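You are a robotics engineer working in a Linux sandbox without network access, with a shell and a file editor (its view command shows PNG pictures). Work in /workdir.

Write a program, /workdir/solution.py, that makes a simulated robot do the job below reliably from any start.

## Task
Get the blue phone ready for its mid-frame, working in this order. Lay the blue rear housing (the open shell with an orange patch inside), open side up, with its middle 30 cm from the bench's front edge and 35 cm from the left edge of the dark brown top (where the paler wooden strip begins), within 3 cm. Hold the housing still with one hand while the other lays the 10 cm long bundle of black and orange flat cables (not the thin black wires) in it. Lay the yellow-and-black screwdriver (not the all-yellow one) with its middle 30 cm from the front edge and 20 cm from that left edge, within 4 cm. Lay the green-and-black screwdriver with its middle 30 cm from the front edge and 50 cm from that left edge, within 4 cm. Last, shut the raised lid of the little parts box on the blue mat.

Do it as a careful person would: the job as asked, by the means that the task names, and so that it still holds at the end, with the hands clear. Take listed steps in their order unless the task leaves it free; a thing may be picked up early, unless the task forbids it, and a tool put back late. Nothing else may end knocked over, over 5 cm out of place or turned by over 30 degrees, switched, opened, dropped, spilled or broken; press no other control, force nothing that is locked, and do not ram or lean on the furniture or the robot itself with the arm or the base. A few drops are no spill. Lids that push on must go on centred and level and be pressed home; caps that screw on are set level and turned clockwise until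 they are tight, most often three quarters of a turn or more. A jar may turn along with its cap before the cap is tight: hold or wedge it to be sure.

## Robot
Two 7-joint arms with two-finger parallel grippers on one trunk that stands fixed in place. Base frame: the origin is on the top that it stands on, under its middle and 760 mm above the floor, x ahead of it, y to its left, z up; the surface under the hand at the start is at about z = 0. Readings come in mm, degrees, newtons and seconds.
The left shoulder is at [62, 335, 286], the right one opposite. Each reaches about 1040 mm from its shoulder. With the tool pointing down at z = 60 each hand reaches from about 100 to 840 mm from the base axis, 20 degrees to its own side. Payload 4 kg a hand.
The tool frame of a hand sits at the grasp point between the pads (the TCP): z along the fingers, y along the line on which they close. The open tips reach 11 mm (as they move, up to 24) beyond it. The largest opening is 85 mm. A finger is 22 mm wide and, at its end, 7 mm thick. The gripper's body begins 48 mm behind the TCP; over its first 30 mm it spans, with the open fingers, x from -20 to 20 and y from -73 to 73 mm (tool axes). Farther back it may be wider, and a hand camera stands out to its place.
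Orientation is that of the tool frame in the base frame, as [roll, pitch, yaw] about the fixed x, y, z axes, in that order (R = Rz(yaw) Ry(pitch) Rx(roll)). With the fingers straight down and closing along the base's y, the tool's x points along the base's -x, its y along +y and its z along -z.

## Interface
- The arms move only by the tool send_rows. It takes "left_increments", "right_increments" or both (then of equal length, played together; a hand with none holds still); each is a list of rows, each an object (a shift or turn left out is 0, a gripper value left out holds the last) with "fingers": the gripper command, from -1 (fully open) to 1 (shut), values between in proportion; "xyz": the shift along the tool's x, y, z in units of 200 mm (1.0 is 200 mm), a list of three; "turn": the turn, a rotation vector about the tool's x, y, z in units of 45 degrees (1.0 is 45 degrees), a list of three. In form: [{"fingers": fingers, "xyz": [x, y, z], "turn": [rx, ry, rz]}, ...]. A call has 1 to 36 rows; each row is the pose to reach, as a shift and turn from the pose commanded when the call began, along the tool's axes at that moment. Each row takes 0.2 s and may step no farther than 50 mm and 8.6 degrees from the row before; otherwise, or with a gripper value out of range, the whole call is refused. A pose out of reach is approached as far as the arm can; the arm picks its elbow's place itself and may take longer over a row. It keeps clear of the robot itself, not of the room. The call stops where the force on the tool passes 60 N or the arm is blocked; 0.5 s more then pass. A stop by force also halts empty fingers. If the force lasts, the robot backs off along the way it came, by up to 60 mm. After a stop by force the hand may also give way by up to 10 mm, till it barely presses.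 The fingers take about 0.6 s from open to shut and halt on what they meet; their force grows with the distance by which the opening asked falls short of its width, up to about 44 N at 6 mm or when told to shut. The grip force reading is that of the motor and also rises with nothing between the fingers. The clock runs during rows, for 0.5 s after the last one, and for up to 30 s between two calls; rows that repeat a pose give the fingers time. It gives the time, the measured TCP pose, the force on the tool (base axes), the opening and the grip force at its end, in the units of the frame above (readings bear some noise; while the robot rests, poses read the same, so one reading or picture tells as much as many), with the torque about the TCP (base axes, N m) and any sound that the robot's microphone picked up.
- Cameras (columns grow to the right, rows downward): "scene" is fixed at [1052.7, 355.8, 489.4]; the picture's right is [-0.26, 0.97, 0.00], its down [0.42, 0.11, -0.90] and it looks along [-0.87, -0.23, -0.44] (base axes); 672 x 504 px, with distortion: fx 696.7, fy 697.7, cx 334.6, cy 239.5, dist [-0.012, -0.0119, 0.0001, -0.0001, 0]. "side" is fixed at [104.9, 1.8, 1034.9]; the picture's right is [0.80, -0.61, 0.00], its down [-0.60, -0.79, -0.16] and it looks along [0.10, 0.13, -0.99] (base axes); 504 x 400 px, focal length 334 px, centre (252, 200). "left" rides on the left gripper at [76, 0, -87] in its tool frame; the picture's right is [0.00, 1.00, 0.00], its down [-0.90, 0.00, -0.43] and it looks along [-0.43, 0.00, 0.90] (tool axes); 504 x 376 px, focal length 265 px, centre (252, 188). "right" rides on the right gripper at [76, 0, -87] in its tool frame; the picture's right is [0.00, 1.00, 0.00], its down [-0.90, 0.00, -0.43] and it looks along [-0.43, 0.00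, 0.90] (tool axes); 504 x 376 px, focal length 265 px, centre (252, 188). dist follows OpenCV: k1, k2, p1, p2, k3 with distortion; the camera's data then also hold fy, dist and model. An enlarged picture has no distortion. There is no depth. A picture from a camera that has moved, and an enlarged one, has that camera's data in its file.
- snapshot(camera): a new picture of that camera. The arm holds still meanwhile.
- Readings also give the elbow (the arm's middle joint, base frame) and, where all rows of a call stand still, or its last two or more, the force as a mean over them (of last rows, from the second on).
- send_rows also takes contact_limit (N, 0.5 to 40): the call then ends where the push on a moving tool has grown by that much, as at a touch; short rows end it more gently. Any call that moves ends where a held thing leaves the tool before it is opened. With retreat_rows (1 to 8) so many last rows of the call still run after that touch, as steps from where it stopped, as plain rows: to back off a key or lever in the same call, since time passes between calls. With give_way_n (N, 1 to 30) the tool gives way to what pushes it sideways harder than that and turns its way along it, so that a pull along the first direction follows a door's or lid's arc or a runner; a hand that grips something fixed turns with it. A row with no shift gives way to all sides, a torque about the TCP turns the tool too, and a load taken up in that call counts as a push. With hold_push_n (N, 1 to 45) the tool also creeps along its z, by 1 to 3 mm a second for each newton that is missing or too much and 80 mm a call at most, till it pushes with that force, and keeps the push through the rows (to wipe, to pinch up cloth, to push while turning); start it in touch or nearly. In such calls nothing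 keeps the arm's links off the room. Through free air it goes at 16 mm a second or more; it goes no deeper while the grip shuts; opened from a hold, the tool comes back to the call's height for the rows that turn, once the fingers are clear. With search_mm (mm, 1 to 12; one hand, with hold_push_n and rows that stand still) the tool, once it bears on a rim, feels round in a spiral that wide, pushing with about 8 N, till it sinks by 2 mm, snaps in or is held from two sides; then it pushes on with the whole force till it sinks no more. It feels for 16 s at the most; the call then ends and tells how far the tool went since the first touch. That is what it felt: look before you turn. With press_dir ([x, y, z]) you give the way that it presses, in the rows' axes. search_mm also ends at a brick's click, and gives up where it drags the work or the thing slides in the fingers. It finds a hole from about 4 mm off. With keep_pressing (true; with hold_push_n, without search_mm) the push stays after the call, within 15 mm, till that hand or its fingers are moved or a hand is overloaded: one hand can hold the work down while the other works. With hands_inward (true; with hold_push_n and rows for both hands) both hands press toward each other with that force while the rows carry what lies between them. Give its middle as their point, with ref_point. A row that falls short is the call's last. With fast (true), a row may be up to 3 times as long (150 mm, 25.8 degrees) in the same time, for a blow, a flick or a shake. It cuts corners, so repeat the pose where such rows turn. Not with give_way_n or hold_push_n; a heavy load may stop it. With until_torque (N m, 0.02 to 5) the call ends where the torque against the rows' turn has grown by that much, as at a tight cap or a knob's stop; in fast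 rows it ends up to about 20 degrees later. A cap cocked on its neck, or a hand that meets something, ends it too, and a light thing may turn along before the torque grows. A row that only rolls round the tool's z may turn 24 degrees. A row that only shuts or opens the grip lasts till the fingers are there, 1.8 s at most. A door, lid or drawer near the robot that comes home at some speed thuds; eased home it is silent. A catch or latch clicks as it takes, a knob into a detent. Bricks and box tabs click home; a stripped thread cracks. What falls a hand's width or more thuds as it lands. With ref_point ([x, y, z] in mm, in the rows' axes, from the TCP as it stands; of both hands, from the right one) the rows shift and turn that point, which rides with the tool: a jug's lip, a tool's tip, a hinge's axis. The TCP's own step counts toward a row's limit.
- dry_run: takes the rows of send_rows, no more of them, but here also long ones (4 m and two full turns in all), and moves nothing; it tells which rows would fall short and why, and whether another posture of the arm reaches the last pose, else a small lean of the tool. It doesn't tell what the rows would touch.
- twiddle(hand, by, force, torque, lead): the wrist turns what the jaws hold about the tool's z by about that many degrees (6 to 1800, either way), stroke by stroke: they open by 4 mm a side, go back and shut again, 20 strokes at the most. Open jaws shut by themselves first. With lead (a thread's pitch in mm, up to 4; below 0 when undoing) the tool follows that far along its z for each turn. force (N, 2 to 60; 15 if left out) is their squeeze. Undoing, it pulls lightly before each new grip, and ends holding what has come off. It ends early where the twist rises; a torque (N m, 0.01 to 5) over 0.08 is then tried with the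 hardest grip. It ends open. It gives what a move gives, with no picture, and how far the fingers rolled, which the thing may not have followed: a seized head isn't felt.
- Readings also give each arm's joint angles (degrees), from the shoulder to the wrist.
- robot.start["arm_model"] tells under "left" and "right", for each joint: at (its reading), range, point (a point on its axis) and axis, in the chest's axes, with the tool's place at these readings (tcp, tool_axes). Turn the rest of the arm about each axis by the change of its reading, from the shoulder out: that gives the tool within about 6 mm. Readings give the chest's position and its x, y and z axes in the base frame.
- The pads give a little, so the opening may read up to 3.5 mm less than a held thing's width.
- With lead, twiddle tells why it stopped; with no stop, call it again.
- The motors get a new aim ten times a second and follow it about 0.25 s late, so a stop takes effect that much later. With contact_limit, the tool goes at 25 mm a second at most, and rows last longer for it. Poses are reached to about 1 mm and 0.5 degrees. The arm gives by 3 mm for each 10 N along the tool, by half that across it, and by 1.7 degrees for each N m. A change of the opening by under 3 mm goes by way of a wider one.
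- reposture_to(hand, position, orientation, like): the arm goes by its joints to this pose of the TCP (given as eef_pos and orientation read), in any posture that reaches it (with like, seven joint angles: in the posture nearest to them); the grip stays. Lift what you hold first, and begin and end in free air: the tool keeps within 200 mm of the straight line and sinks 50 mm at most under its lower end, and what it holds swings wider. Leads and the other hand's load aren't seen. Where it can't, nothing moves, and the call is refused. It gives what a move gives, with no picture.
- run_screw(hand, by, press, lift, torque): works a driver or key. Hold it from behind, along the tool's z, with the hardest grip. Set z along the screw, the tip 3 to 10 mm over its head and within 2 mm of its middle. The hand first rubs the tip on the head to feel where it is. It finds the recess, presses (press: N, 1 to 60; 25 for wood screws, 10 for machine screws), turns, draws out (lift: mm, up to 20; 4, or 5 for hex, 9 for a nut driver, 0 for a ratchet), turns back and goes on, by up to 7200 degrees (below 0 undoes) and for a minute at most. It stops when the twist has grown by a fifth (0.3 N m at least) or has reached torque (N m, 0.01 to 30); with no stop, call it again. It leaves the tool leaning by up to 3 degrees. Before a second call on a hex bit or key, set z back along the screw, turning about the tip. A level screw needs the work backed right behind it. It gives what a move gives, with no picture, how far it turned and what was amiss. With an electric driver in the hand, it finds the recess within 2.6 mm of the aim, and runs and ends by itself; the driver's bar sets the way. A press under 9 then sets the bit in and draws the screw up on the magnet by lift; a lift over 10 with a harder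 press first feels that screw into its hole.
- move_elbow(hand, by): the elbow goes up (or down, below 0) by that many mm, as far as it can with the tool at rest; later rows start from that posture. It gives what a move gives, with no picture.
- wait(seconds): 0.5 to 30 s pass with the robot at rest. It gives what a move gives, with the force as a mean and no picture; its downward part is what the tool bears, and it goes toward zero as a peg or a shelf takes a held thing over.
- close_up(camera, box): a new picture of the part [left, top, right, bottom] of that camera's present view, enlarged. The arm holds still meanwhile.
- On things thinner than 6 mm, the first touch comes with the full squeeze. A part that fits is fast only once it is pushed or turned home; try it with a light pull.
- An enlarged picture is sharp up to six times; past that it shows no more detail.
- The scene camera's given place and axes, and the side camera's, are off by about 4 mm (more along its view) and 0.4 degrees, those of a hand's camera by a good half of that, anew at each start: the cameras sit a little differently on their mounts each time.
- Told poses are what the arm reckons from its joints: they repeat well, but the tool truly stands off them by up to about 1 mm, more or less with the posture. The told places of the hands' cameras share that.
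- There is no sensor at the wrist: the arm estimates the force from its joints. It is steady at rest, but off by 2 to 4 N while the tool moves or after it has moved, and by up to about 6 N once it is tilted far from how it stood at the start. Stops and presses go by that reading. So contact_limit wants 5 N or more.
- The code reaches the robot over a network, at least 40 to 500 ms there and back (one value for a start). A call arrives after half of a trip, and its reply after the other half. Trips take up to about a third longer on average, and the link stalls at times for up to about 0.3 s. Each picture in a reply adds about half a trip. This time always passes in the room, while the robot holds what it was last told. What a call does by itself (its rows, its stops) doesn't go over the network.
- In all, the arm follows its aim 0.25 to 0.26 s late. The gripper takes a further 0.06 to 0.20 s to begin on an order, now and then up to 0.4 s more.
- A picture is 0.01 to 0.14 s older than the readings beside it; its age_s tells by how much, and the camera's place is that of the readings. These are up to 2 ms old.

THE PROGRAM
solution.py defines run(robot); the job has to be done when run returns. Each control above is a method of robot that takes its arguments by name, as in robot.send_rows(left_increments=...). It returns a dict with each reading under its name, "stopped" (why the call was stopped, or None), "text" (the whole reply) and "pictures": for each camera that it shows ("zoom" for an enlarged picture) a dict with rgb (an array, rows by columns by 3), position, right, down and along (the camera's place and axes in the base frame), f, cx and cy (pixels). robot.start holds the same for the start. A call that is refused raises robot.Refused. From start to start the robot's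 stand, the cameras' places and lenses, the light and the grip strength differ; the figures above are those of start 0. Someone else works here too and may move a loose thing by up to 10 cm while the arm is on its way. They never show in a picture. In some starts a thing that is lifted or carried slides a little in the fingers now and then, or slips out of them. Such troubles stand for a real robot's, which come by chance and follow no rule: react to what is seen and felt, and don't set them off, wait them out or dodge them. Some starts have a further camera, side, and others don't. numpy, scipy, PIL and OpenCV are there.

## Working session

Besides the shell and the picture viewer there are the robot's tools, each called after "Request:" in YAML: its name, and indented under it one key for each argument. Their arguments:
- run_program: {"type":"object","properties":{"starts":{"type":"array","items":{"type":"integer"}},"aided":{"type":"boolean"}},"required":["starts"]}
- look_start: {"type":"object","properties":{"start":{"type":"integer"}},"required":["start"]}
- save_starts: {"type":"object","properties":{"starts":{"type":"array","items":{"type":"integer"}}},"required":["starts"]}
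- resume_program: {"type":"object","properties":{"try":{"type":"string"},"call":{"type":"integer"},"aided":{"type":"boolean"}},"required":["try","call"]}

Start 0 reads:
clock: 0.0
left_eef_pos: [477.6, 406.2, 244.7]
left_orientation: [180.0, 0.0, 180.0]
left_force: [0.0, 0.0, 0.0]
left_ft_torque: [0.0, 0.0, 0.0]
left_gripper_width: 85.0
left_gripper_force: 0.1
left_joint angles: [26.8, 24.7, 53.8, 96.5, -21.1, 69.6, -148.0]
left_elbow: [225.0, 256.0, 666.2]
right_eef_pos: [457.8, -45.7, 255.1]
right_orientation: [-179.9, 0.0, 179.9]
right_force: [0.0, 0.0, 0.0]
right_ft_torque: [0.0, 0.0, 0.0]
right_gripper_width: 85.0
right_gripper_force: 0.0
right_joint angles: [25.3, 28.0, -16.2, 80.6, 7.9, 72.6, 137.8]
right_elbow: [240.0, -250.8, 658.0]
chest position: [0.1, 0.1, 285.8]
chest axes: [[1.0, 0.0, 0.0], [0.0, 1.0, 0.0], [0.0, 0.0, 1.0]]
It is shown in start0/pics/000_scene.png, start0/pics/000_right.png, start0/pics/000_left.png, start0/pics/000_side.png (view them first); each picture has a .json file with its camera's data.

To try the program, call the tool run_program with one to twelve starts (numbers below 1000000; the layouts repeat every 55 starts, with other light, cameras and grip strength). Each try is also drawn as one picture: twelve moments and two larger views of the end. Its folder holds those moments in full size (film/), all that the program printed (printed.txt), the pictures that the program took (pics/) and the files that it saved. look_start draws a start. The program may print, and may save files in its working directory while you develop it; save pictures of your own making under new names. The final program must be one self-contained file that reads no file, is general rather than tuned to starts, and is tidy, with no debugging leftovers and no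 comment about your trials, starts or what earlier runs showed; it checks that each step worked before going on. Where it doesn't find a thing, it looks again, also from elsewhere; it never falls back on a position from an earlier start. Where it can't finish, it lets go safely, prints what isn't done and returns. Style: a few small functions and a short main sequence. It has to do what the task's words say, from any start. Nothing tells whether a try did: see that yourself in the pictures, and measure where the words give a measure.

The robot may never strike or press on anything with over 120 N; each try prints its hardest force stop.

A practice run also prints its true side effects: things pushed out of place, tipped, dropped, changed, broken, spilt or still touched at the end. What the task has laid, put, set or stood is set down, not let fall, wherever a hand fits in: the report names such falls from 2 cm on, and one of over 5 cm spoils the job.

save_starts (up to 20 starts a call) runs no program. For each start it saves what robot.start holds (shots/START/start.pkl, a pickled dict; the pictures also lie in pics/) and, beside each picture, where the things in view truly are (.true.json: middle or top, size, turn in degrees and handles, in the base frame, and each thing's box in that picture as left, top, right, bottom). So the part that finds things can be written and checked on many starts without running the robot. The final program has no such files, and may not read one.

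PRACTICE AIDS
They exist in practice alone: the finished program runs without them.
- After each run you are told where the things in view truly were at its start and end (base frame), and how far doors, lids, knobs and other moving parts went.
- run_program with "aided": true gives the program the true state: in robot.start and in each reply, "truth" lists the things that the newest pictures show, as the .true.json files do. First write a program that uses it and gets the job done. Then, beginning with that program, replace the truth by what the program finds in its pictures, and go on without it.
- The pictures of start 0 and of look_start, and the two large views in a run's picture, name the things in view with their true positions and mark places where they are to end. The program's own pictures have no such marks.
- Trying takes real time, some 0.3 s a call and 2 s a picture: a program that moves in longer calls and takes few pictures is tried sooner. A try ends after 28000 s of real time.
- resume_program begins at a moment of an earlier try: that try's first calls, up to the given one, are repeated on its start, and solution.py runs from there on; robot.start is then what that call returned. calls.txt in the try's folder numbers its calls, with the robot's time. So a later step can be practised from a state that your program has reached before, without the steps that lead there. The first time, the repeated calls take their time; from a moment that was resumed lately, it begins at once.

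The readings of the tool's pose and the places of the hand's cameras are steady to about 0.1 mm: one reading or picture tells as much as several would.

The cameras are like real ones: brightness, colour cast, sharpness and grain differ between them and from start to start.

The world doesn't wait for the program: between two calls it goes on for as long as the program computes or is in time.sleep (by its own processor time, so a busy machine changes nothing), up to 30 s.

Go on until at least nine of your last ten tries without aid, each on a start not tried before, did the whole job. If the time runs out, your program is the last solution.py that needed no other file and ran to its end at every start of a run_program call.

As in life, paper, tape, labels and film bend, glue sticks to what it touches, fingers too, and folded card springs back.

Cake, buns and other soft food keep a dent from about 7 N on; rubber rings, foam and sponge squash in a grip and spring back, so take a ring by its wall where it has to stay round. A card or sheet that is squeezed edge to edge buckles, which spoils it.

```bash
cd /workdir; ls -laR . | head -50; cat start0/pics/*.json | head -100; nproc; python3 -V; pip list 2>/dev/null | head -50
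```

```text
.:
total 16
drwxr-xr-x  4 agent agent 4096 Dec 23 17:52 .
drwxr-xr-x 22 root  root  4096 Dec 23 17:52 ..
drwxr-xr-x  2 agent agent 4096 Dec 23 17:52 pics
drwxr-xr-x  3 agent agent 4096 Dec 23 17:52 start0

./pics:
total 8
drwxr-xr-x 2 agent agent 4096 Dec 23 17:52 .
drwxr-xr-x 4 agent agent 4096 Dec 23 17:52 ..

./start0:
total 12
drwxr-xr-x 3 agent agent 4096 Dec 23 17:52 .
drwxr-xr-x 4 agent agent 4096 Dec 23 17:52 ..
drwxr-xr-x 2 agent agent 4096 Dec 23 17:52 pics

./start0/pics:
total 1456
drwxr-xr-x 2 agent agent   4096 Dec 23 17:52 .
drwxr-xr-x 3 agent agent   4096 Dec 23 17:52 ..
-rw-r--r-- 1 agent agent    192 Jan  1  1970 000_left.json
-rw-r--r-- 1 agent agent 309415 Jan  1  1970 000_left.png
-rw-r--r-- 1 agent agent    194 Jan  1  1970 000_right.json
-rw-r--r-- 1 agent agent 301817 Jan  1  1970 000_right.png
-rw-r--r-- 1 agent agent    275 Jan  1  1970 000_scene.json
-rw-r--r-- 1 agent agent 499810 Jan  1  1970 000_scene.png
-rw-r--r-- 1 agent agent    194 Jan  1  1970 000_side.json
-rw-r--r-- 1 agent agent 348005 Jan  1  1970 000_side.png
{"position": [400.9, 406.7, 332.5], "right": [-0.0011, 1.0, 0.0011], "down": [0.9036, 0.0005, 0.4285], "along": [0.4285, 0.0014, -0.9036], "f": 265.4, "cx": 252.0, "cy": 188.0, "age_s": 0.087}{"position": [381.6, -45.9, 341.7], "right": [0.0002, 1.0, -0.0003], "down": [0.9039, -0.0002, 0.4277], "along": [0.4277, -0.0004, -0.9039], "f": 265.4, "cx": 252.0, "cy": 188.0, "age_s": 0.098}{"position": [1052.7, 355.8, 489.4], "right": [-0.2564, 0.9666, 0.0], "down": [0.4208, 0.1116, -0.9003], "along": [-0.8702, -0.2308, -0.4353], "f": 696.7, "cx": 334.6, "cy": 239.5, "fy": 697.7, "dist": [-0.012, -0.0119, 0.0001, -0.0001, 0], "model": "radial", "age_s": 0.086}{"position": [104.9, 1.8, 1034.9], "right": [0.7951, -0.6065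, 0.0], "down": [-0.5989, -0.7851, -0.1579], "along": [0.0958, 0.1256, -0.9874], "f": 333.7, "cx": 252.0, "cy": 200.0, "age_s": 0.078}2
Python 3.13.15
```

View /workdir/start0/pics/000_scene.png

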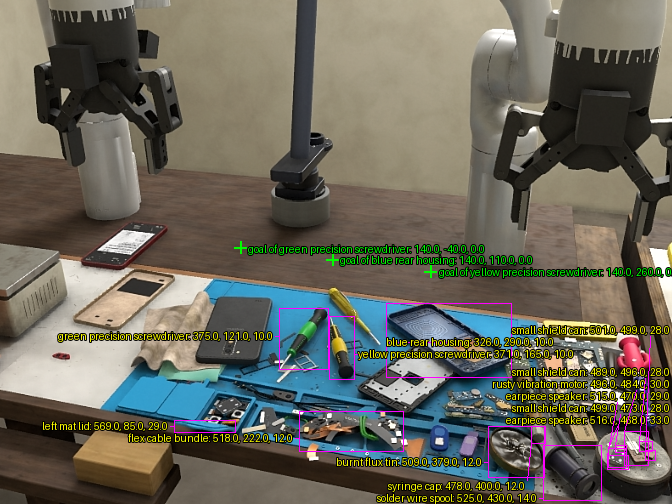

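View /workdir/start0/pics/000_right.png

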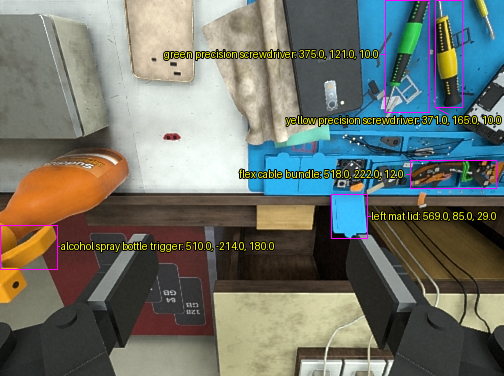

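View /workdir/start0/pics/000_left.png

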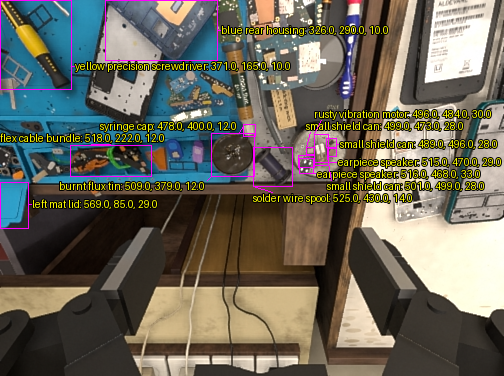

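View /workdir/start0/pics/000_side.png

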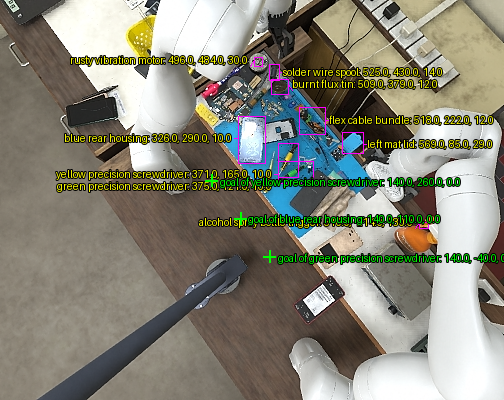

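Request:
save_starts:
  starts: [0,1,2,3,4,5,6,7,8,9,10,11,12,13,14,15,16,17,18,19]

```text
shots/0: start.pkl, pics/000_scene.true.json, pics/000_right.true.json, pics/000_left.true.json, pics/000_side.true.json
shots/1: start.pkl, pics/000_scene.true.json, pics/000_right.true.json, pics/000_left.true.json, pics/000_side.true.json
shots/2: start.pkl, pics/000_scene.true.json, pics/000_right.true.json, pics/000_left.true.json, pics/000_side.true.json
shots/3: start.pkl, pics/000_scene.true.json, pics/000_right.true.json, pics/000_left.true.json, pics/000_side.true.json
shots/4: start.pkl, pics/000_scene.true.json, pics/000_right.true.json, pics/000_left.true.json, pics/000_side.true.json
shots/5: start.pkl, pics/000_scene.true.json, pics/000_right.true.json, pics/000_left.true.json, pics/000_side.true.json
shots/6: start.pkl, pics/000_scene.true.json, pics/000_right.true.json, pics/000_left.true.json, pics/000_side.true.json
shots/7: start.pkl, pics/000_scene.true.json, pics/000_right.true.json, pics/000_left.true.json, pics/000_side.true.json
shots/8: start.pkl, pics/000_scene.true.json, pics/000_right.true.json, pics/000_left.true.json, pics/000_side.true.json
shots/9: start.pkl, pics/000_scene.true.json, pics/000_right.true.json, pics/000_left.true.json, pics/000_side.true.json
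shots/10: start.pkl, pics/000_scene.true.json, pics/000_right.true.json, pics/000_left.true.json, pics/000_side.true.json
shots/11: start.pkl, pics/000_scene.true.json, pics/000_right.true.json, pics/000_left.true.json, pics/000_side.true.json
shots/12: start.pkl, pics/000_scene.true.json, pics/000_right.true.json, pics/000_left.true.json, pics/000_side.true.json
shots/13: start.pkl, pics/000_scene.true.json, pics/000_right.true.json, pics/000_left.true.json, pics/000_side.true.json
shots/14: start.pkl, pics/000_scene.true.json, pics/000_right.true.json, pics/000_left.true.json, pics/000_side.true.json
shots/15: start.pkl, pics/000_scene.true.json, pics/000_right.true.json, pics/000_left.true.json, pics/000_side.true.json
shots/16: start.pkl, pics/000_scene.true.json, pics/000_right.true.json, pics/000_left.true.json, pics/000_side.true.json
shots/17: start.pkl, pics/000_scene.true.json, pics/000_right.true.json, pics/000_left.true.json, pics/000_side.true.json
shots/18: start.pkl, pics/000_scene.true.json, pics/000_right.true.json, pics/000_left.true.json, pics/000_side.true.json
shots/19: start.pkl, pics/000_scene.true.json, pics/000_right.true.json, pics/000_left.true.json, pics/000_side.true.json
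```

Request:
save_starts:
  starts: [20,21,22,23,24,25,26,27,28,29,30,31,32,33,34,35,36,37,38,39]

```text
shots/20: start.pkl, pics/000_scene.true.json, pics/000_right.true.json, pics/000_left.true.json, pics/000_side.true.json
shots/21: start.pkl, pics/000_scene.true.json, pics/000_right.true.json, pics/000_left.true.json, pics/000_side.true.json
shots/22: start.pkl, pics/000_scene.true.json, pics/000_right.true.json, pics/000_left.true.json, pics/000_side.true.json
shots/23: start.pkl, pics/000_scene.true.json, pics/000_right.true.json, pics/000_left.true.json, pics/000_side.true.json
shots/24: start.pkl, pics/000_scene.true.json, pics/000_right.true.json, pics/000_left.true.json, pics/000_side.true.json
shots/25: start.pkl, pics/000_scene.true.json, pics/000_right.true.json, pics/000_left.true.json, pics/000_side.true.json
shots/26: start.pkl, pics/000_scene.true.json, pics/000_right.true.json, pics/000_left.true.json, pics/000_side.true.json
shots/27: start.pkl, pics/000_scene.true.json, pics/000_right.true.json, pics/000_left.true.json, pics/000_side.true.json
shots/28: start.pkl, pics/000_scene.true.json, pics/000_right.true.json, pics/000_left.true.json, pics/000_side.true.json
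shots/29: start.pkl, pics/000_scene.true.json, pics/000_right.true.json, pics/000_left.true.json, pics/000_side.true.json
shots/30: start.pkl, pics/000_scene.true.json, pics/000_right.true.json, pics/000_left.true.json, pics/000_side.true.json
shots/31: start.pkl, pics/000_scene.true.json, pics/000_right.true.json, pics/000_left.true.json, pics/000_side.true.json
shots/32: start.pkl, pics/000_scene.true.json, pics/000_right.true.json, pics/000_left.true.json, pics/000_side.true.json
shots/33: start.pkl, pics/000_scene.true.json, pics/000_right.true.json, pics/000_left.true.json, pics/000_side.true.json
shots/34: start.pkl, pics/000_scene.true.json, pics/000_right.true.json, pics/000_left.true.json, pics/000_side.true.json
shots/35: start.pkl, pics/000_scene.true.json, pics/000_right.true.json, pics/000_left.true.json, pics/000_side.true.json
shots/36: start.pkl, pics/000_scene.true.json, pics/000_right.true.json, pics/000_left.true.json, pics/000_side.true.json
shots/37: start.pkl, pics/000_scene.true.json, pics/000_right.true.json, pics/000_left.true.json, pics/000_side.true.json
shots/38: start.pkl, pics/000_scene.true.json, pics/000_right.true.json, pics/000_left.true.json, pics/000_side.true.json
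shots/39: start.pkl, pics/000_scene.true.json, pics/000_right.true.json, pics/000_left.true.json, pics/000_side.true.json
```

```bash
cd /workdir; mkdir -p dev v; cat > dev/tab.py <<'E'
import pickle,json,glob,sys
import numpy as np
ss=sorted(int(p.split('/')[1]) for p in glob.glob('shots/*'))
for s in ss:
    st=pickle.load(open(f'shots/{s}/start.pkl','rb'))
    T={}
    for f in glob.glob(f'shots/{s}/pics/*.true.json'):
        for t in json.load(open(f))['things']: T[t['name']]=t
    g=lambda n:(lambda t:f"{t['centre']} y{t['yaw']:.0f} t{t['tilt']}")(T[n]) if n in T else None
    b=T['repair bench']
    print(s,list(st['pictures']),'bench',b['top'],b['yaw'],'L',st['left_eef_pos'],'R',st['right_eef_pos'], 'scene',st['pictures']['scene']['position'])
    print('    H',g('blue rear housing'),'C',g('flex cable bundle'),'Y',g('yellow precision screwdriver'),'G',g('green precision screwdriver'))
    print('    ',[(n,T[n]['pivot'],T[n]['now'],T[n]['axis']) for n in T if 'lid' in n])
E
python3 dev/tab.py
```

```text
0 ['scene', 'right', 'left', 'side'] bench [194.0, -182.0, 0.0] -90.0 L [477.6, 406.2, 244.7] R [457.8, -45.7, 255.1] scene [1052.7  355.8  489.4]
    H [326.0, 290.0, 10.0] y48 t4 C [518.0, 222.0, 12.0] y93 t11 Y [371.0, 165.0, 10.0] y-156 t1 G [375.0, 121.0, 10.0] y-6 t1
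     [('left mat lid', [547.0, 107.0, 12.0], 142.0, [0.0, 1.0, 0.0])]
1 ['scene', 'right', 'left', 'side'] bench [294.0, -233.0, 0.0] -90.0 L [511.1, 362.5, 247.6] R [450.6, -95.4, 269.8] scene [672.3 915.8 334.9]
    H [426.0, 240.0, 10.0] y48 t4 C [618.0, 172.0, 12.0] y93 t11 Y [471.0, 115.0, 10.0] y-156 t1 G [475.0, 71.0, 10.0] y-6 t1
     [('left mat lid', [647.0, 57.0, 12.0], 142.0, [0.0, 1.0, 0.0])]
2 ['scene', 'right', 'left', 'side'] bench [244.0, -233.0, 0.0] -90.0 L [524.3, 466.1, 271.5] R [455.1, -65.0, 267.7] scene [1171.   308.7  405. ]
    H [376.0, 240.0, 10.0] y48 t4 C [568.0, 172.0, 12.0] y93 t11 Y [421.0, 115.0, 10.0] y-156 t1 G [425.0, 71.0, 10.0] y-6 t1
     [('left mat lid', [597.0, 57.0, 12.0], 142.0, [0.0, 1.0, 0.0])]
3 ['scene', 'right', 'left', 'side'] bench [194.0, -183.0, 0.0] -90.0 L [527.7, 536.4, 198.9] R [376.1, -12.9, 290.2] scene [1134.6  -60.6  326.7]
    H [326.0, 290.0, 10.0] y48 t4 C [518.0, 222.0, 12.0] y93 t11 Y [371.0, 165.0, 10.0] y-156 t1 G [375.0, 121.0, 10.0] y-6 t1
     [('left mat lid', [547.0, 107.0, 12.0], 142.0, [0.0, 1.0, 0.0])]
4 ['scene', 'right', 'left', 'side'] bench [294.0, -233.0, 0.0] -90.0 L [487.6, 395.0, 234.7] R [455.0, -68.0, 226.0] scene [ 643.6 -665.6  466.3]
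    H [426.0, 240.0, 10.0] y48 t4 C [618.0, 172.0, 12.0] y93 t11 Y [471.0, 115.0, 10.0] y-156 t1 G [475.0, 71.0, 10.0] y-6 t1
     [('left mat lid', [647.0, 57.0, 12.0], 142.0, [0.0, 1.0, 0.0])]
5 ['scene', 'right', 'left', 'side'] bench [244.0, -233.0, 0.0] -90.0 L [475.4, 328.2, 251.4] R [446.5, -109.9, 291.7] scene [ 907.2 -477.   444.9]
    H [376.0, 240.0, 10.0] y48 t4 C [568.0, 172.0, 12.0] y93 t11 Y [421.0, 115.0, 10.0] y-156 t1 G [425.0, 71.0, 10.0] y-6 t1
     [('left mat lid', [597.0, 57.0, 12.0], 142.0, [0.0, 1.0, 0.0])]
6 ['scene', 'right', 'left', 'side'] bench [194.0, -183.0, 0.0] -90.0 L [492.1, 423.1, 283.3] R [458.3, -35.1, 216.1] scene [672.9 922.3 312.1]
    H [326.0, 290.0, 10.0] y48 t4 C [518.0, 222.0, 12.0] y93 t11 Y [371.0, 165.0, 10.0] y-156 t1 G [375.0, 121.0, 10.0] y-6 t1
     [('left mat lid', [547.0, 107.0, 12.0], 142.0, [0.0, 1.0, 0.0]), ('right mat lid', [547.0, 16.0, 12.0], -0.0, [0.0, 1.0, 0.0]), ('middle mat lid', [547.0, 61.0, 12.0], -0.0, [0.0, 1.0, 0.0])]
7 ['scene', 'right', 'left', 'side'] bench [294.0, -233.0, 0.0] -90.0 L [517.8, 360.3, 213.9] R [371.8, -56.5, 306.8] scene [1000.6 -430.6  423. ]
    H [426.0, 240.0, 10.0] y48 t4 C [618.0, 172.0, 12.0] y93 t11 Y [471.0, 115.0, 10.0] y-156 t1 G [475.0, 71.0, 10.0] y-6 t1
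     [('left mat lid', [647.0, 57.0, 12.0], 142.0, [0.0, 1.0, 0.0])]
8 ['scene', 'right', 'left', 'side'] bench [244.0, -232.0, 0.0] -90.0 L [444.2, 392.4, 272.2] R [452.6, -80.7, 283.2] scene [469.5 974.4 379.2]
    H [376.0, 240.0, 10.0] y48 t4 C [568.0, 172.0, 12.0] y93 t11 Y [421.0, 115.0, 10.0] y-156 t1 G [425.0, 71.0, 10.0] y-6 t1
     [('left mat lid', [597.0, 57.0, 12.0], 142.0, [0.0, 1.0, 0.0])]
9 ['scene', 'right', 'left', 'side'] bench [194.0, -183.0, 0.0] -90.0 L [514.0, 549.4, 218.6] R [376.0, 12.7, 231.9] scene [1087.   459.7  510.9]
    H [326.0, 290.0, 10.0] y48 t4 C [518.0, 222.0, 12.0] y93 t11 Y [371.0, 165.0, 10.0] y-156 t1 G [375.0, 121.0, 10.0] y-6 t1
     [('left mat lid', [547.0, 107.0, 12.0], 142.0, [0.0, 1.0, 0.0])]
10 ['scene', 'right', 'left', 'side'] bench [294.0, -232.0, 0.0] -90.0 L [488.0, 406.2, 225.1] R [374.9, -31.5, 279.6] scene [1212.3  -12.3  358.5]
    H [426.0, 240.0, 10.0] y48 t4 C [618.0, 172.0, 12.0] y93 t11 Y [471.0, 115.0, 10.0] y-156 t1 G [475.0, 71.0, 10.0] y-6 t1
     [('left mat lid', [647.0, 57.0, 12.0], 142.0, [0.0, 1.0, 0.0])]
11 ['scene', 'right', 'left', 'side'] bench [244.0, -233.0, 0.0] -90.0 L [523.5, 412.1, 281.2] R [459.0, -26.3, 234.9] scene [1110.9 -191.8  382.6]
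    H [376.0, 240.0, 10.0] y48 t4 C [568.0, 172.0, 12.0] y93 t11 Y [421.0, 115.0, 10.0] y-156 t1 G [425.0, 71.0, 10.0] y-6 t1
     [('left mat lid', [597.0, 57.0, 12.0], 142.0, [0.0, 1.0, 0.0]), ('middle mat lid', [597.0, 11.0, 12.0], -0.0, [0.0, 1.0, 0.0]), ('right mat lid', [597.0, -34.0, 12.0], -0.0, [0.0, 1.0, 0.0])]
12 ['scene', 'right', 'left', 'side'] bench [194.0, -182.0, 0.0] -90.0 L [500.9, 560.8, 210.0] R [459.3, -19.9, 235.8] scene [998.7 712.9 448.2]
    H [326.0, 290.0, 10.0] y48 t4 C [518.0, 222.0, 12.0] y93 t11 Y [371.0, 165.0, 10.0] y-156 t1 G [375.0, 121.0, 10.0] y-6 t1
     [('left mat lid', [547.0, 107.0, 12.0], 142.0, [0.0, 1.0, 0.0])]
13 ['scene', 'right', 'left', 'side'] bench [294.0, -232.0, 0.0] -90.0 L [482.3, 383.9, 292.5] R [456.0, -54.0, 233.5] scene [1158.2  295.7  489.3]
    H [426.0, 240.0, 10.0] y48 t4 C [618.0, 172.0, 12.0] y93 t11 Y [471.0, 115.0, 10.0] y-156 t1 G [475.0, 71.0, 10.0] y-6 t1
     [('left mat lid', [647.0, 57.0, 12.0], 142.0, [0.0, 1.0, 0.0])]
14 ['scene', 'right', 'left', 'side'] bench [244.0, -233.0, 0.0] -90.0 L [456.3, 295.9, 243.9] R [449.3, -99.0, 247.9] scene [1045.7 -280.9  433.3]
    H [376.0, 240.0, 10.0] y48 t4 C [568.0, 172.0, 12.0] y93 t11 Y [421.0, 115.0, 10.0] y-156 t1 G [425.0, 71.0, 10.0] y-6 t1
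     [('left mat lid', [597.0, 57.0, 12.0], 142.0, [0.0, 1.0, 0.0])]
15 ['scene', 'right', 'left', 'side'] bench [294.0, -233.0, 0.0] -90.0 L [465.0, 389.5, 239.3] R [455.5, -66.9, 261.5] scene [1075.6 -351.8  372.3]
    H [426.0, 240.0, 10.0] y48 t4 C [618.0, 172.0, 12.0] y93 t11 Y [471.0, 115.0, 10.0] y-156 t1 G [475.0, 71.0, 10.0] y-6 t1
     [('left mat lid', [647.0, 57.0, 12.0], 142.0, [0.0, 1.0, 0.0])]
16 ['scene', 'right', 'left', 'side'] bench [244.0, -233.0, 0.0] -90.0 L [461.9, 287.2, 244.5] R [535.8, -90.9, 253.5] scene [ 981.  -407.8  401.9]
    H [376.0, 240.0, 10.0] y48 t4 C [568.0, 172.0, 12.0] y93 t11 Y [421.0, 115.0, 10.0] y-156 t1 G [425.0, 71.0, 10.0] y-6 t1
     [('left mat lid', [597.0, 57.0, 12.0], 142.0, [0.0, 1.0, 0.0]), ('right mat lid', [597.0, -34.0, 12.0], -0.0, [0.0, 1.0, 0.0])]
17 ['scene', 'right', 'left', 'side'] bench [244.0, -233.0, 0.0] -90.0 L [464.4, 356.1, 234.9] R [447.0, -107.0, 256.3] scene [ 800.1 -603.3  349.3]
    H [376.0, 240.0, 10.0] y48 t4 C [568.0, 172.0, 12.0] y93 t11 Y [421.0, 115.0, 10.0] y-156 t1 G [425.0, 71.0, 10.0] y-6 t1
     [('left mat lid', [597.0, 57.0, 12.0], 142.0, [0.0, 1.0, 0.0])]
18 ['scene', 'right', 'left', 'side'] bench [244.0, -232.0, 0.0] -90.0 L [514.8, 356.7, 208.5] R [459.4, -32.7, 209.8] scene [1138.9 -112.4  334.4]
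    H [376.0, 240.0, 10.0] y48 t4 C [568.0, 172.0, 12.0] y93 t11 Y [421.0, 115.0, 10.0] y-156 t1 G [425.0, 71.0, 10.0] y-6 t1
     [('left mat lid', [597.0, 57.0, 12.0], 142.0, [0.0, 1.0, 0.0])]
19 ['scene', 'right', 'left', 'side'] bench [244.0, -233.0, 0.0] -90.0 L [470.5, 414.1, 209.3] R [446.4, -110.0, 274.5] scene [1047.5  525.1  475.4]
    H [376.0, 240.0, 10.0] y48 t4 C [568.0, 172.0, 12.0] y93 t11 Y [421.0, 115.0, 10.0] y-156 t1 G [425.0, 71.0, 10.0] y-6 t1
     [('left mat lid', [597.0, 57.0, 12.0], 142.0, [0.0, 1.0, 0.0])]
20 ['scene', 'right', 'left', 'side'] bench [244.0, -233.0, 0.0] -90.0 L [491.0, 390.5, 301.9] R [447.8, -104.4, 279.8] scene [1125.1   82.9  502.8]
    H [376.0, 240.0, 10.0] y48 t4 C [568.0, 172.0, 12.0] y93 t11 Y [421.0, 115.0, 10.0] y-156 t1 G [425.0, 71.0, 10.0] y-6 t1
     [('left mat lid', [597.0, 57.0, 12.0], 142.0, [0.0, 1.0, 0.0])]
21 ['scene', 'right', 'left', 'side'] bench [244.0, -232.0, 0.0] -90.0 L [578.7, 490.2, 200.4] R [458.6, -33.3, 204.3] scene [1133.2 -197.6  325.2]
    H [376.0, 240.0, 10.0] y48 t4 C [568.0, 172.0, 12.0] y93 t11 Y [421.0, 115.0, 10.0] y-156 t1 G [425.0, 71.0, 10.0] y-6 t1
     [('left mat lid', [597.0, 57.0, 12.0], 142.0, [0.0, 1.0, 0.0])]
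22 ['scene', 'right', 'left', 'side'] bench [244.0, -233.0, 0.0] -90.0 L [474.3, 371.2, 299.8] R [446.9, -109.6, 237.4] scene [171.8 945.2 451. ]
    H [376.0, 240.0, 10.0] y48 t4 C [568.0, 172.0, 12.0] y93 t11 Y [421.0, 115.0, 10.0] y-156 t1 G [425.0, 71.0, 10.0] y-6 t1
     [('left mat lid', [597.0, 57.0, 12.0], 142.0, [0.0, 1.0, 0.0]), ('right mat lid', [597.0, -34.0, 12.0], -0.0, [0.0, 1.0, 0.0]), ('middle mat lid', [597.0, 11.0, 12.0], -0.0, [0.0, 1.0, 0.0])]
23 ['scene', 'right', 'left', 'side'] bench [244.0, -233.0, 0.0] -90.0 L [530.0, 388.4, 276.8] R [445.9, -112.1, 242.3] scene [880.7 783.4 300.1]
    H [376.0, 240.0, 10.0] y48 t4 C [568.0, 172.0, 12.0] y93 t11 Y [421.0, 115.0, 10.0] y-156 t1 G [425.0, 71.0, 10.0] y-6 t1
     [('left mat lid', [597.0, 57.0, 12.0], 142.0, [0.0, 1.0, 0.0])]
24 ['scene', 'right', 'left', 'side'] bench [244.0, -233.0, 0.0] -90.0 L [442.7, 316.1, 265.7] R [458.8, -31.5, 212.8] scene [868.2 679.9 461.3]
    H [376.0, 240.0, 10.0] y48 t4 C [568.0, 172.0, 12.0] y93 t11 Y [421.0, 115.0, 10.0] y-156 t1 G [425.0, 71.0, 10.0] y-6 t1
     [('left mat lid', [597.0, 57.0, 12.0], 142.0, [0.0, 1.0, 0.0]), ('middle mat lid', [597.0, 11.0, 12.0], -0.0, [0.0, 1.0, 0.0]), ('right mat lid', [597.0, -34.0, 12.0], -0.0, [0.0, 1.0, 0.0])]
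25 ['scene', 'right', 'left', 'side'] bench [244.0, -232.0, 0.0] -90.0 L [443.1, 315.5, 276.5] R [457.3, -48.2, 213.2] scene [1103.8  249.8  462.7]
    H [376.0, 240.0, 10.0] y48 t4 C [568.0, 172.0, 12.0] y93 t11 Y [421.0, 115.0, 10.0] y-156 t1 G [425.0, 71.0, 10.0] y-6 t1
     [('left mat lid', [597.0, 57.0, 12.0], 142.0, [0.0, 1.0, 0.0]), ('right mat lid', [597.0, -34.0, 12.0], -0.0, [0.0, 1.0, 0.0]), ('middle mat lid', [597.0, 12.0, 12.0], -0.0, [0.0, 1.0, 0.0])]
26 ['scene', 'right', 'left', 'side'] bench [244.0, -233.0, 0.0] -90.0 L [461.2, 424.5, 233.3] R [450.4, -92.2, 245.9] scene [1122.7  219.6  527.4]
    H [376.0, 240.0, 10.0] y48 t4 C [568.0, 172.0, 12.0] y93 t11 Y [421.0, 115.0, 10.0] y-156 t1 G [425.0, 71.0, 10.0] y-6 t1
     [('left mat lid', [597.0, 57.0, 12.0], 142.0, [0.0, 1.0, 0.0])]
27 ['scene', 'right', 'left', 'side'] bench [244.0, -232.0, 0.0] -90.0 L [458.2, 375.2, 279.4] R [374.3, -39.2, 282.8] scene [ 297.6 -747.4  407.3]
    H [376.0, 240.0, 10.0] y48 t4 C [568.0, 172.0, 12.0] y93 t11 Y [421.0, 115.0, 10.0] y-156 t1 G [425.0, 71.0, 10.0] y-6 t1
     [('left mat lid', [597.0, 57.0, 12.0], 142.0, [0.0, 1.0, 0.0])]
28 ['scene', 'right', 'left', 'side'] bench [244.0, -232.0, 0.0] -90.0 L [553.8, 454.4, 207.6] R [451.2, -87.9, 272.5] scene [ 141.1 1000.7  474.4]
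    H [376.0, 240.0, 10.0] y48 t4 C [568.0, 172.0, 12.0] y93 t11 Y [421.0, 115.0, 10.0] y-156 t1 G [425.0, 71.0, 10.0] y-6 t1
     [('left mat lid', [597.0, 57.0, 12.0], 142.0, [0.0, 1.0, 0.0])]
29 ['scene', 'right', 'left', 'side'] bench [244.0, -233.0, 0.0] -90.0 L [504.9, 396.6, 250.9] R [457.1, -51.3, 258.0] scene [1176.8   45.6  322.1]
    H [376.0, 240.0, 10.0] y48 t4 C [568.0, 172.0, 12.0] y93 t11 Y [421.0, 115.0, 10.0] y-156 t1 G [425.0, 71.0, 10.0] y-6 t1
     [('left mat lid', [597.0, 57.0, 12.0], 142.0, [0.0, 1.0, 0.0])]
30 ['scene', 'right', 'left', 'side'] bench [244.0, -232.0, 0.0] -90.0 L [501.1, 377.3, 212.5] R [453.9, -73.5, 292.7] scene [1045.5  457.2  505.2]
    H [376.0, 240.0, 10.0] y48 t4 C [568.0, 172.0, 12.0] y93 t11 Y [421.0, 115.0, 10.0] y-156 t1 G [425.0, 71.0, 10.0] y-6 t1
     [('left mat lid', [597.0, 57.0, 12.0], 142.0, [0.0, 1.0, 0.0])]
31 ['scene', 'right', 'left', 'side'] bench [244.0, -233.0, 0.0] -90.0 L [521.3, 348.6, 197.9] R [374.7, -34.5, 302.0] scene [ 625.  -706.6  326.9]
    H [376.0, 240.0, 10.0] y48 t4 C [568.0, 172.0, 12.0] y93 t11 Y [421.0, 115.0, 10.0] y-156 t1 G [425.0, 71.0, 10.0] y-6 t1
     [('left mat lid', [597.0, 57.0, 12.0], 142.0, [0.0, 1.0, 0.0])]
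32 ['scene', 'right', 'left', 'side'] bench [244.0, -233.0, 0.0] -90.0 L [439.2, 319.5, 282.0] R [455.7, -62.2, 267.3] scene [817.7 724.8 461.2]
    H [376.0, 240.0, 10.0] y48 t4 C [568.0, 172.0, 12.0] y93 t11 Y [421.0, 115.0, 10.0] y-156 t1 G [425.0, 71.0, 10.0] y-6 t1
     [('left mat lid', [597.0, 57.0, 12.0], 142.0, [0.0, 1.0, 0.0]), ('right mat lid', [597.0, -34.0, 12.0], -0.0, [0.0, 1.0, 0.0])]
33 ['scene', 'right', 'left', 'side'] bench [244.0, -233.0, 0.0] -90.0 L [432.0, 329.6, 292.5] R [451.2, -87.6, 244.8] scene [1131.7  244.8  387. ]
    H [376.0, 240.0, 10.0] y48 t4 C [568.0, 172.0, 12.0] y93 t11 Y [421.0, 115.0, 10.0] y-156 t1 G [425.0, 71.0, 10.0] y-6 t1
     [('left mat lid', [597.0, 57.0, 12.0], 142.0, [0.0, 1.0, 0.0]), ('right mat lid', [597.0, -34.0, 12.0], -0.0, [0.0, 1.0, 0.0]), ('middle mat lid', [597.0, 11.0, 12.0], -0.0, [0.0, 1.0, 0.0])]
34 ['scene', 'right', 'left', 'side'] bench [244.0, -232.0, 0.0] -90.0 L [559.1, 399.3, 228.6] R [449.5, -97.3, 292.6] scene [1.1686e+03 8.0000e-01 3.4180e+02]
    H [376.0, 240.0, 10.0] y48 t4 C [568.0, 172.0, 12.0] y93 t11 Y [421.0, 115.0, 10.0] y-156 t1 G [425.0, 71.0, 10.0] y-6 t1
     [('left mat lid', [597.0, 57.0, 12.0], 142.0, [0.0, 1.0, 0.0])]
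35 ['scene', 'right', 'left', 'side'] bench [244.0, -232.0, 0.0] -90.0 L [460.5, 289.0, 205.5] R [458.5, -29.9, 244.6] scene [1085.7  387.9  395.7]
    H [376.0, 240.0, 10.0] y48 t4 C [568.0, 172.0, 12.0] y93 t11 Y [421.0, 115.0, 10.0] y-156 t1 G [425.0, 71.0, 10.0] y-6 t1
     [('left mat lid', [597.0, 57.0, 12.0], 142.0, [0.0, 1.0, 0.0])]
36 ['scene', 'right', 'left', 'side'] bench [244.0, -232.0, 0.0] -90.0 L [500.9, 321.7, 257.1] R [452.2, -83.2, 253.3] scene [1146.6  -48.8  328.5]
    H [376.0, 240.0, 10.0] y48 t4 C [568.0, 172.0, 12.0] y93 t11 Y [421.0, 115.0, 10.0] y-156 t1 G [425.0, 71.0, 10.0] y-6 t1
     [('left mat lid', [597.0, 57.0, 12.0], 142.0, [0.0, 1.0, 0.0])]
37 ['scene', 'right', 'left', 'side'] bench [244.0, -233.0, 0.0] -90.0 L [469.3, 431.1, 260.6] R [458.0, -36.3, 263.8] scene [1064.7 -197.3  513.1]
    H [376.0, 240.0, 10.0] y48 t4 C [568.0, 172.0, 12.0] y93 t11 Y [421.0, 115.0, 10.0] y-156 t1 G [425.0, 71.0, 10.0] y-6 t1
     [('left mat lid', [597.0, 57.0, 12.0], 142.0, [0.0, 1.0, 0.0])]
38 ['scene', 'right', 'left', 'side'] bench [244.0, -232.0, 0.0] -90.0 L [478.0, 406.1, 263.6] R [535.0, -92.9, 216.4] scene [1117.5  238.   517.4]
    H [376.0, 240.0, 10.0] y48 t4 C [568.0, 172.0, 12.0] y93 t11 Y [421.0, 115.0, 10.0] y-156 t1 G [425.0, 71.0, 10.0] y-6 t1
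     [('left mat lid', [597.0, 57.0, 12.0], 142.0, [0.0, 1.0, 0.0]), ('right mat lid', [597.0, -34.0, 12.0], -0.0, [0.0, 1.0, 0.0]), ('middle mat lid', [597.0, 12.0, 12.0], -0.0, [0.0, 1.0, 0.0])]
39 ['scene', 'right', 'left', 'side'] bench [244.0, -233.0, 0.0] -90.0 L [509.6, 393.8, 236.0] R [444.8, -115.7, 288.7] scene [ 948.9 -478.6  305.5]
    H [376.0, 240.0, 10.0] y48 t4 C [568.0, 172.0, 12.0] y93 t11 Y [421.0, 115.0, 10.0] y-156 t1 G [425.0, 71.0, 10.0] y-6 t1
     [('left mat lid', [597.0, 57.0, 12.0], 142.0, [0.0, 1.0, 0.0])]
```

```bash
cd /workdir; python3 -c "
import pickle,cv2,numpy as np
for s in (0,1,4,22):
    st=pickle.load(open(f'shots/{s}/start.pkl','rb'))
    for c,p in st['pictures'].items():
        cv2.imwrite(f'v/s{s}_{c}.png',cv2.resize(p['rgb'][...,::-1],None,fx=2,fy=2,interpolation=cv2.INTER_CUBIC))
"
```

```text
(no output)
```

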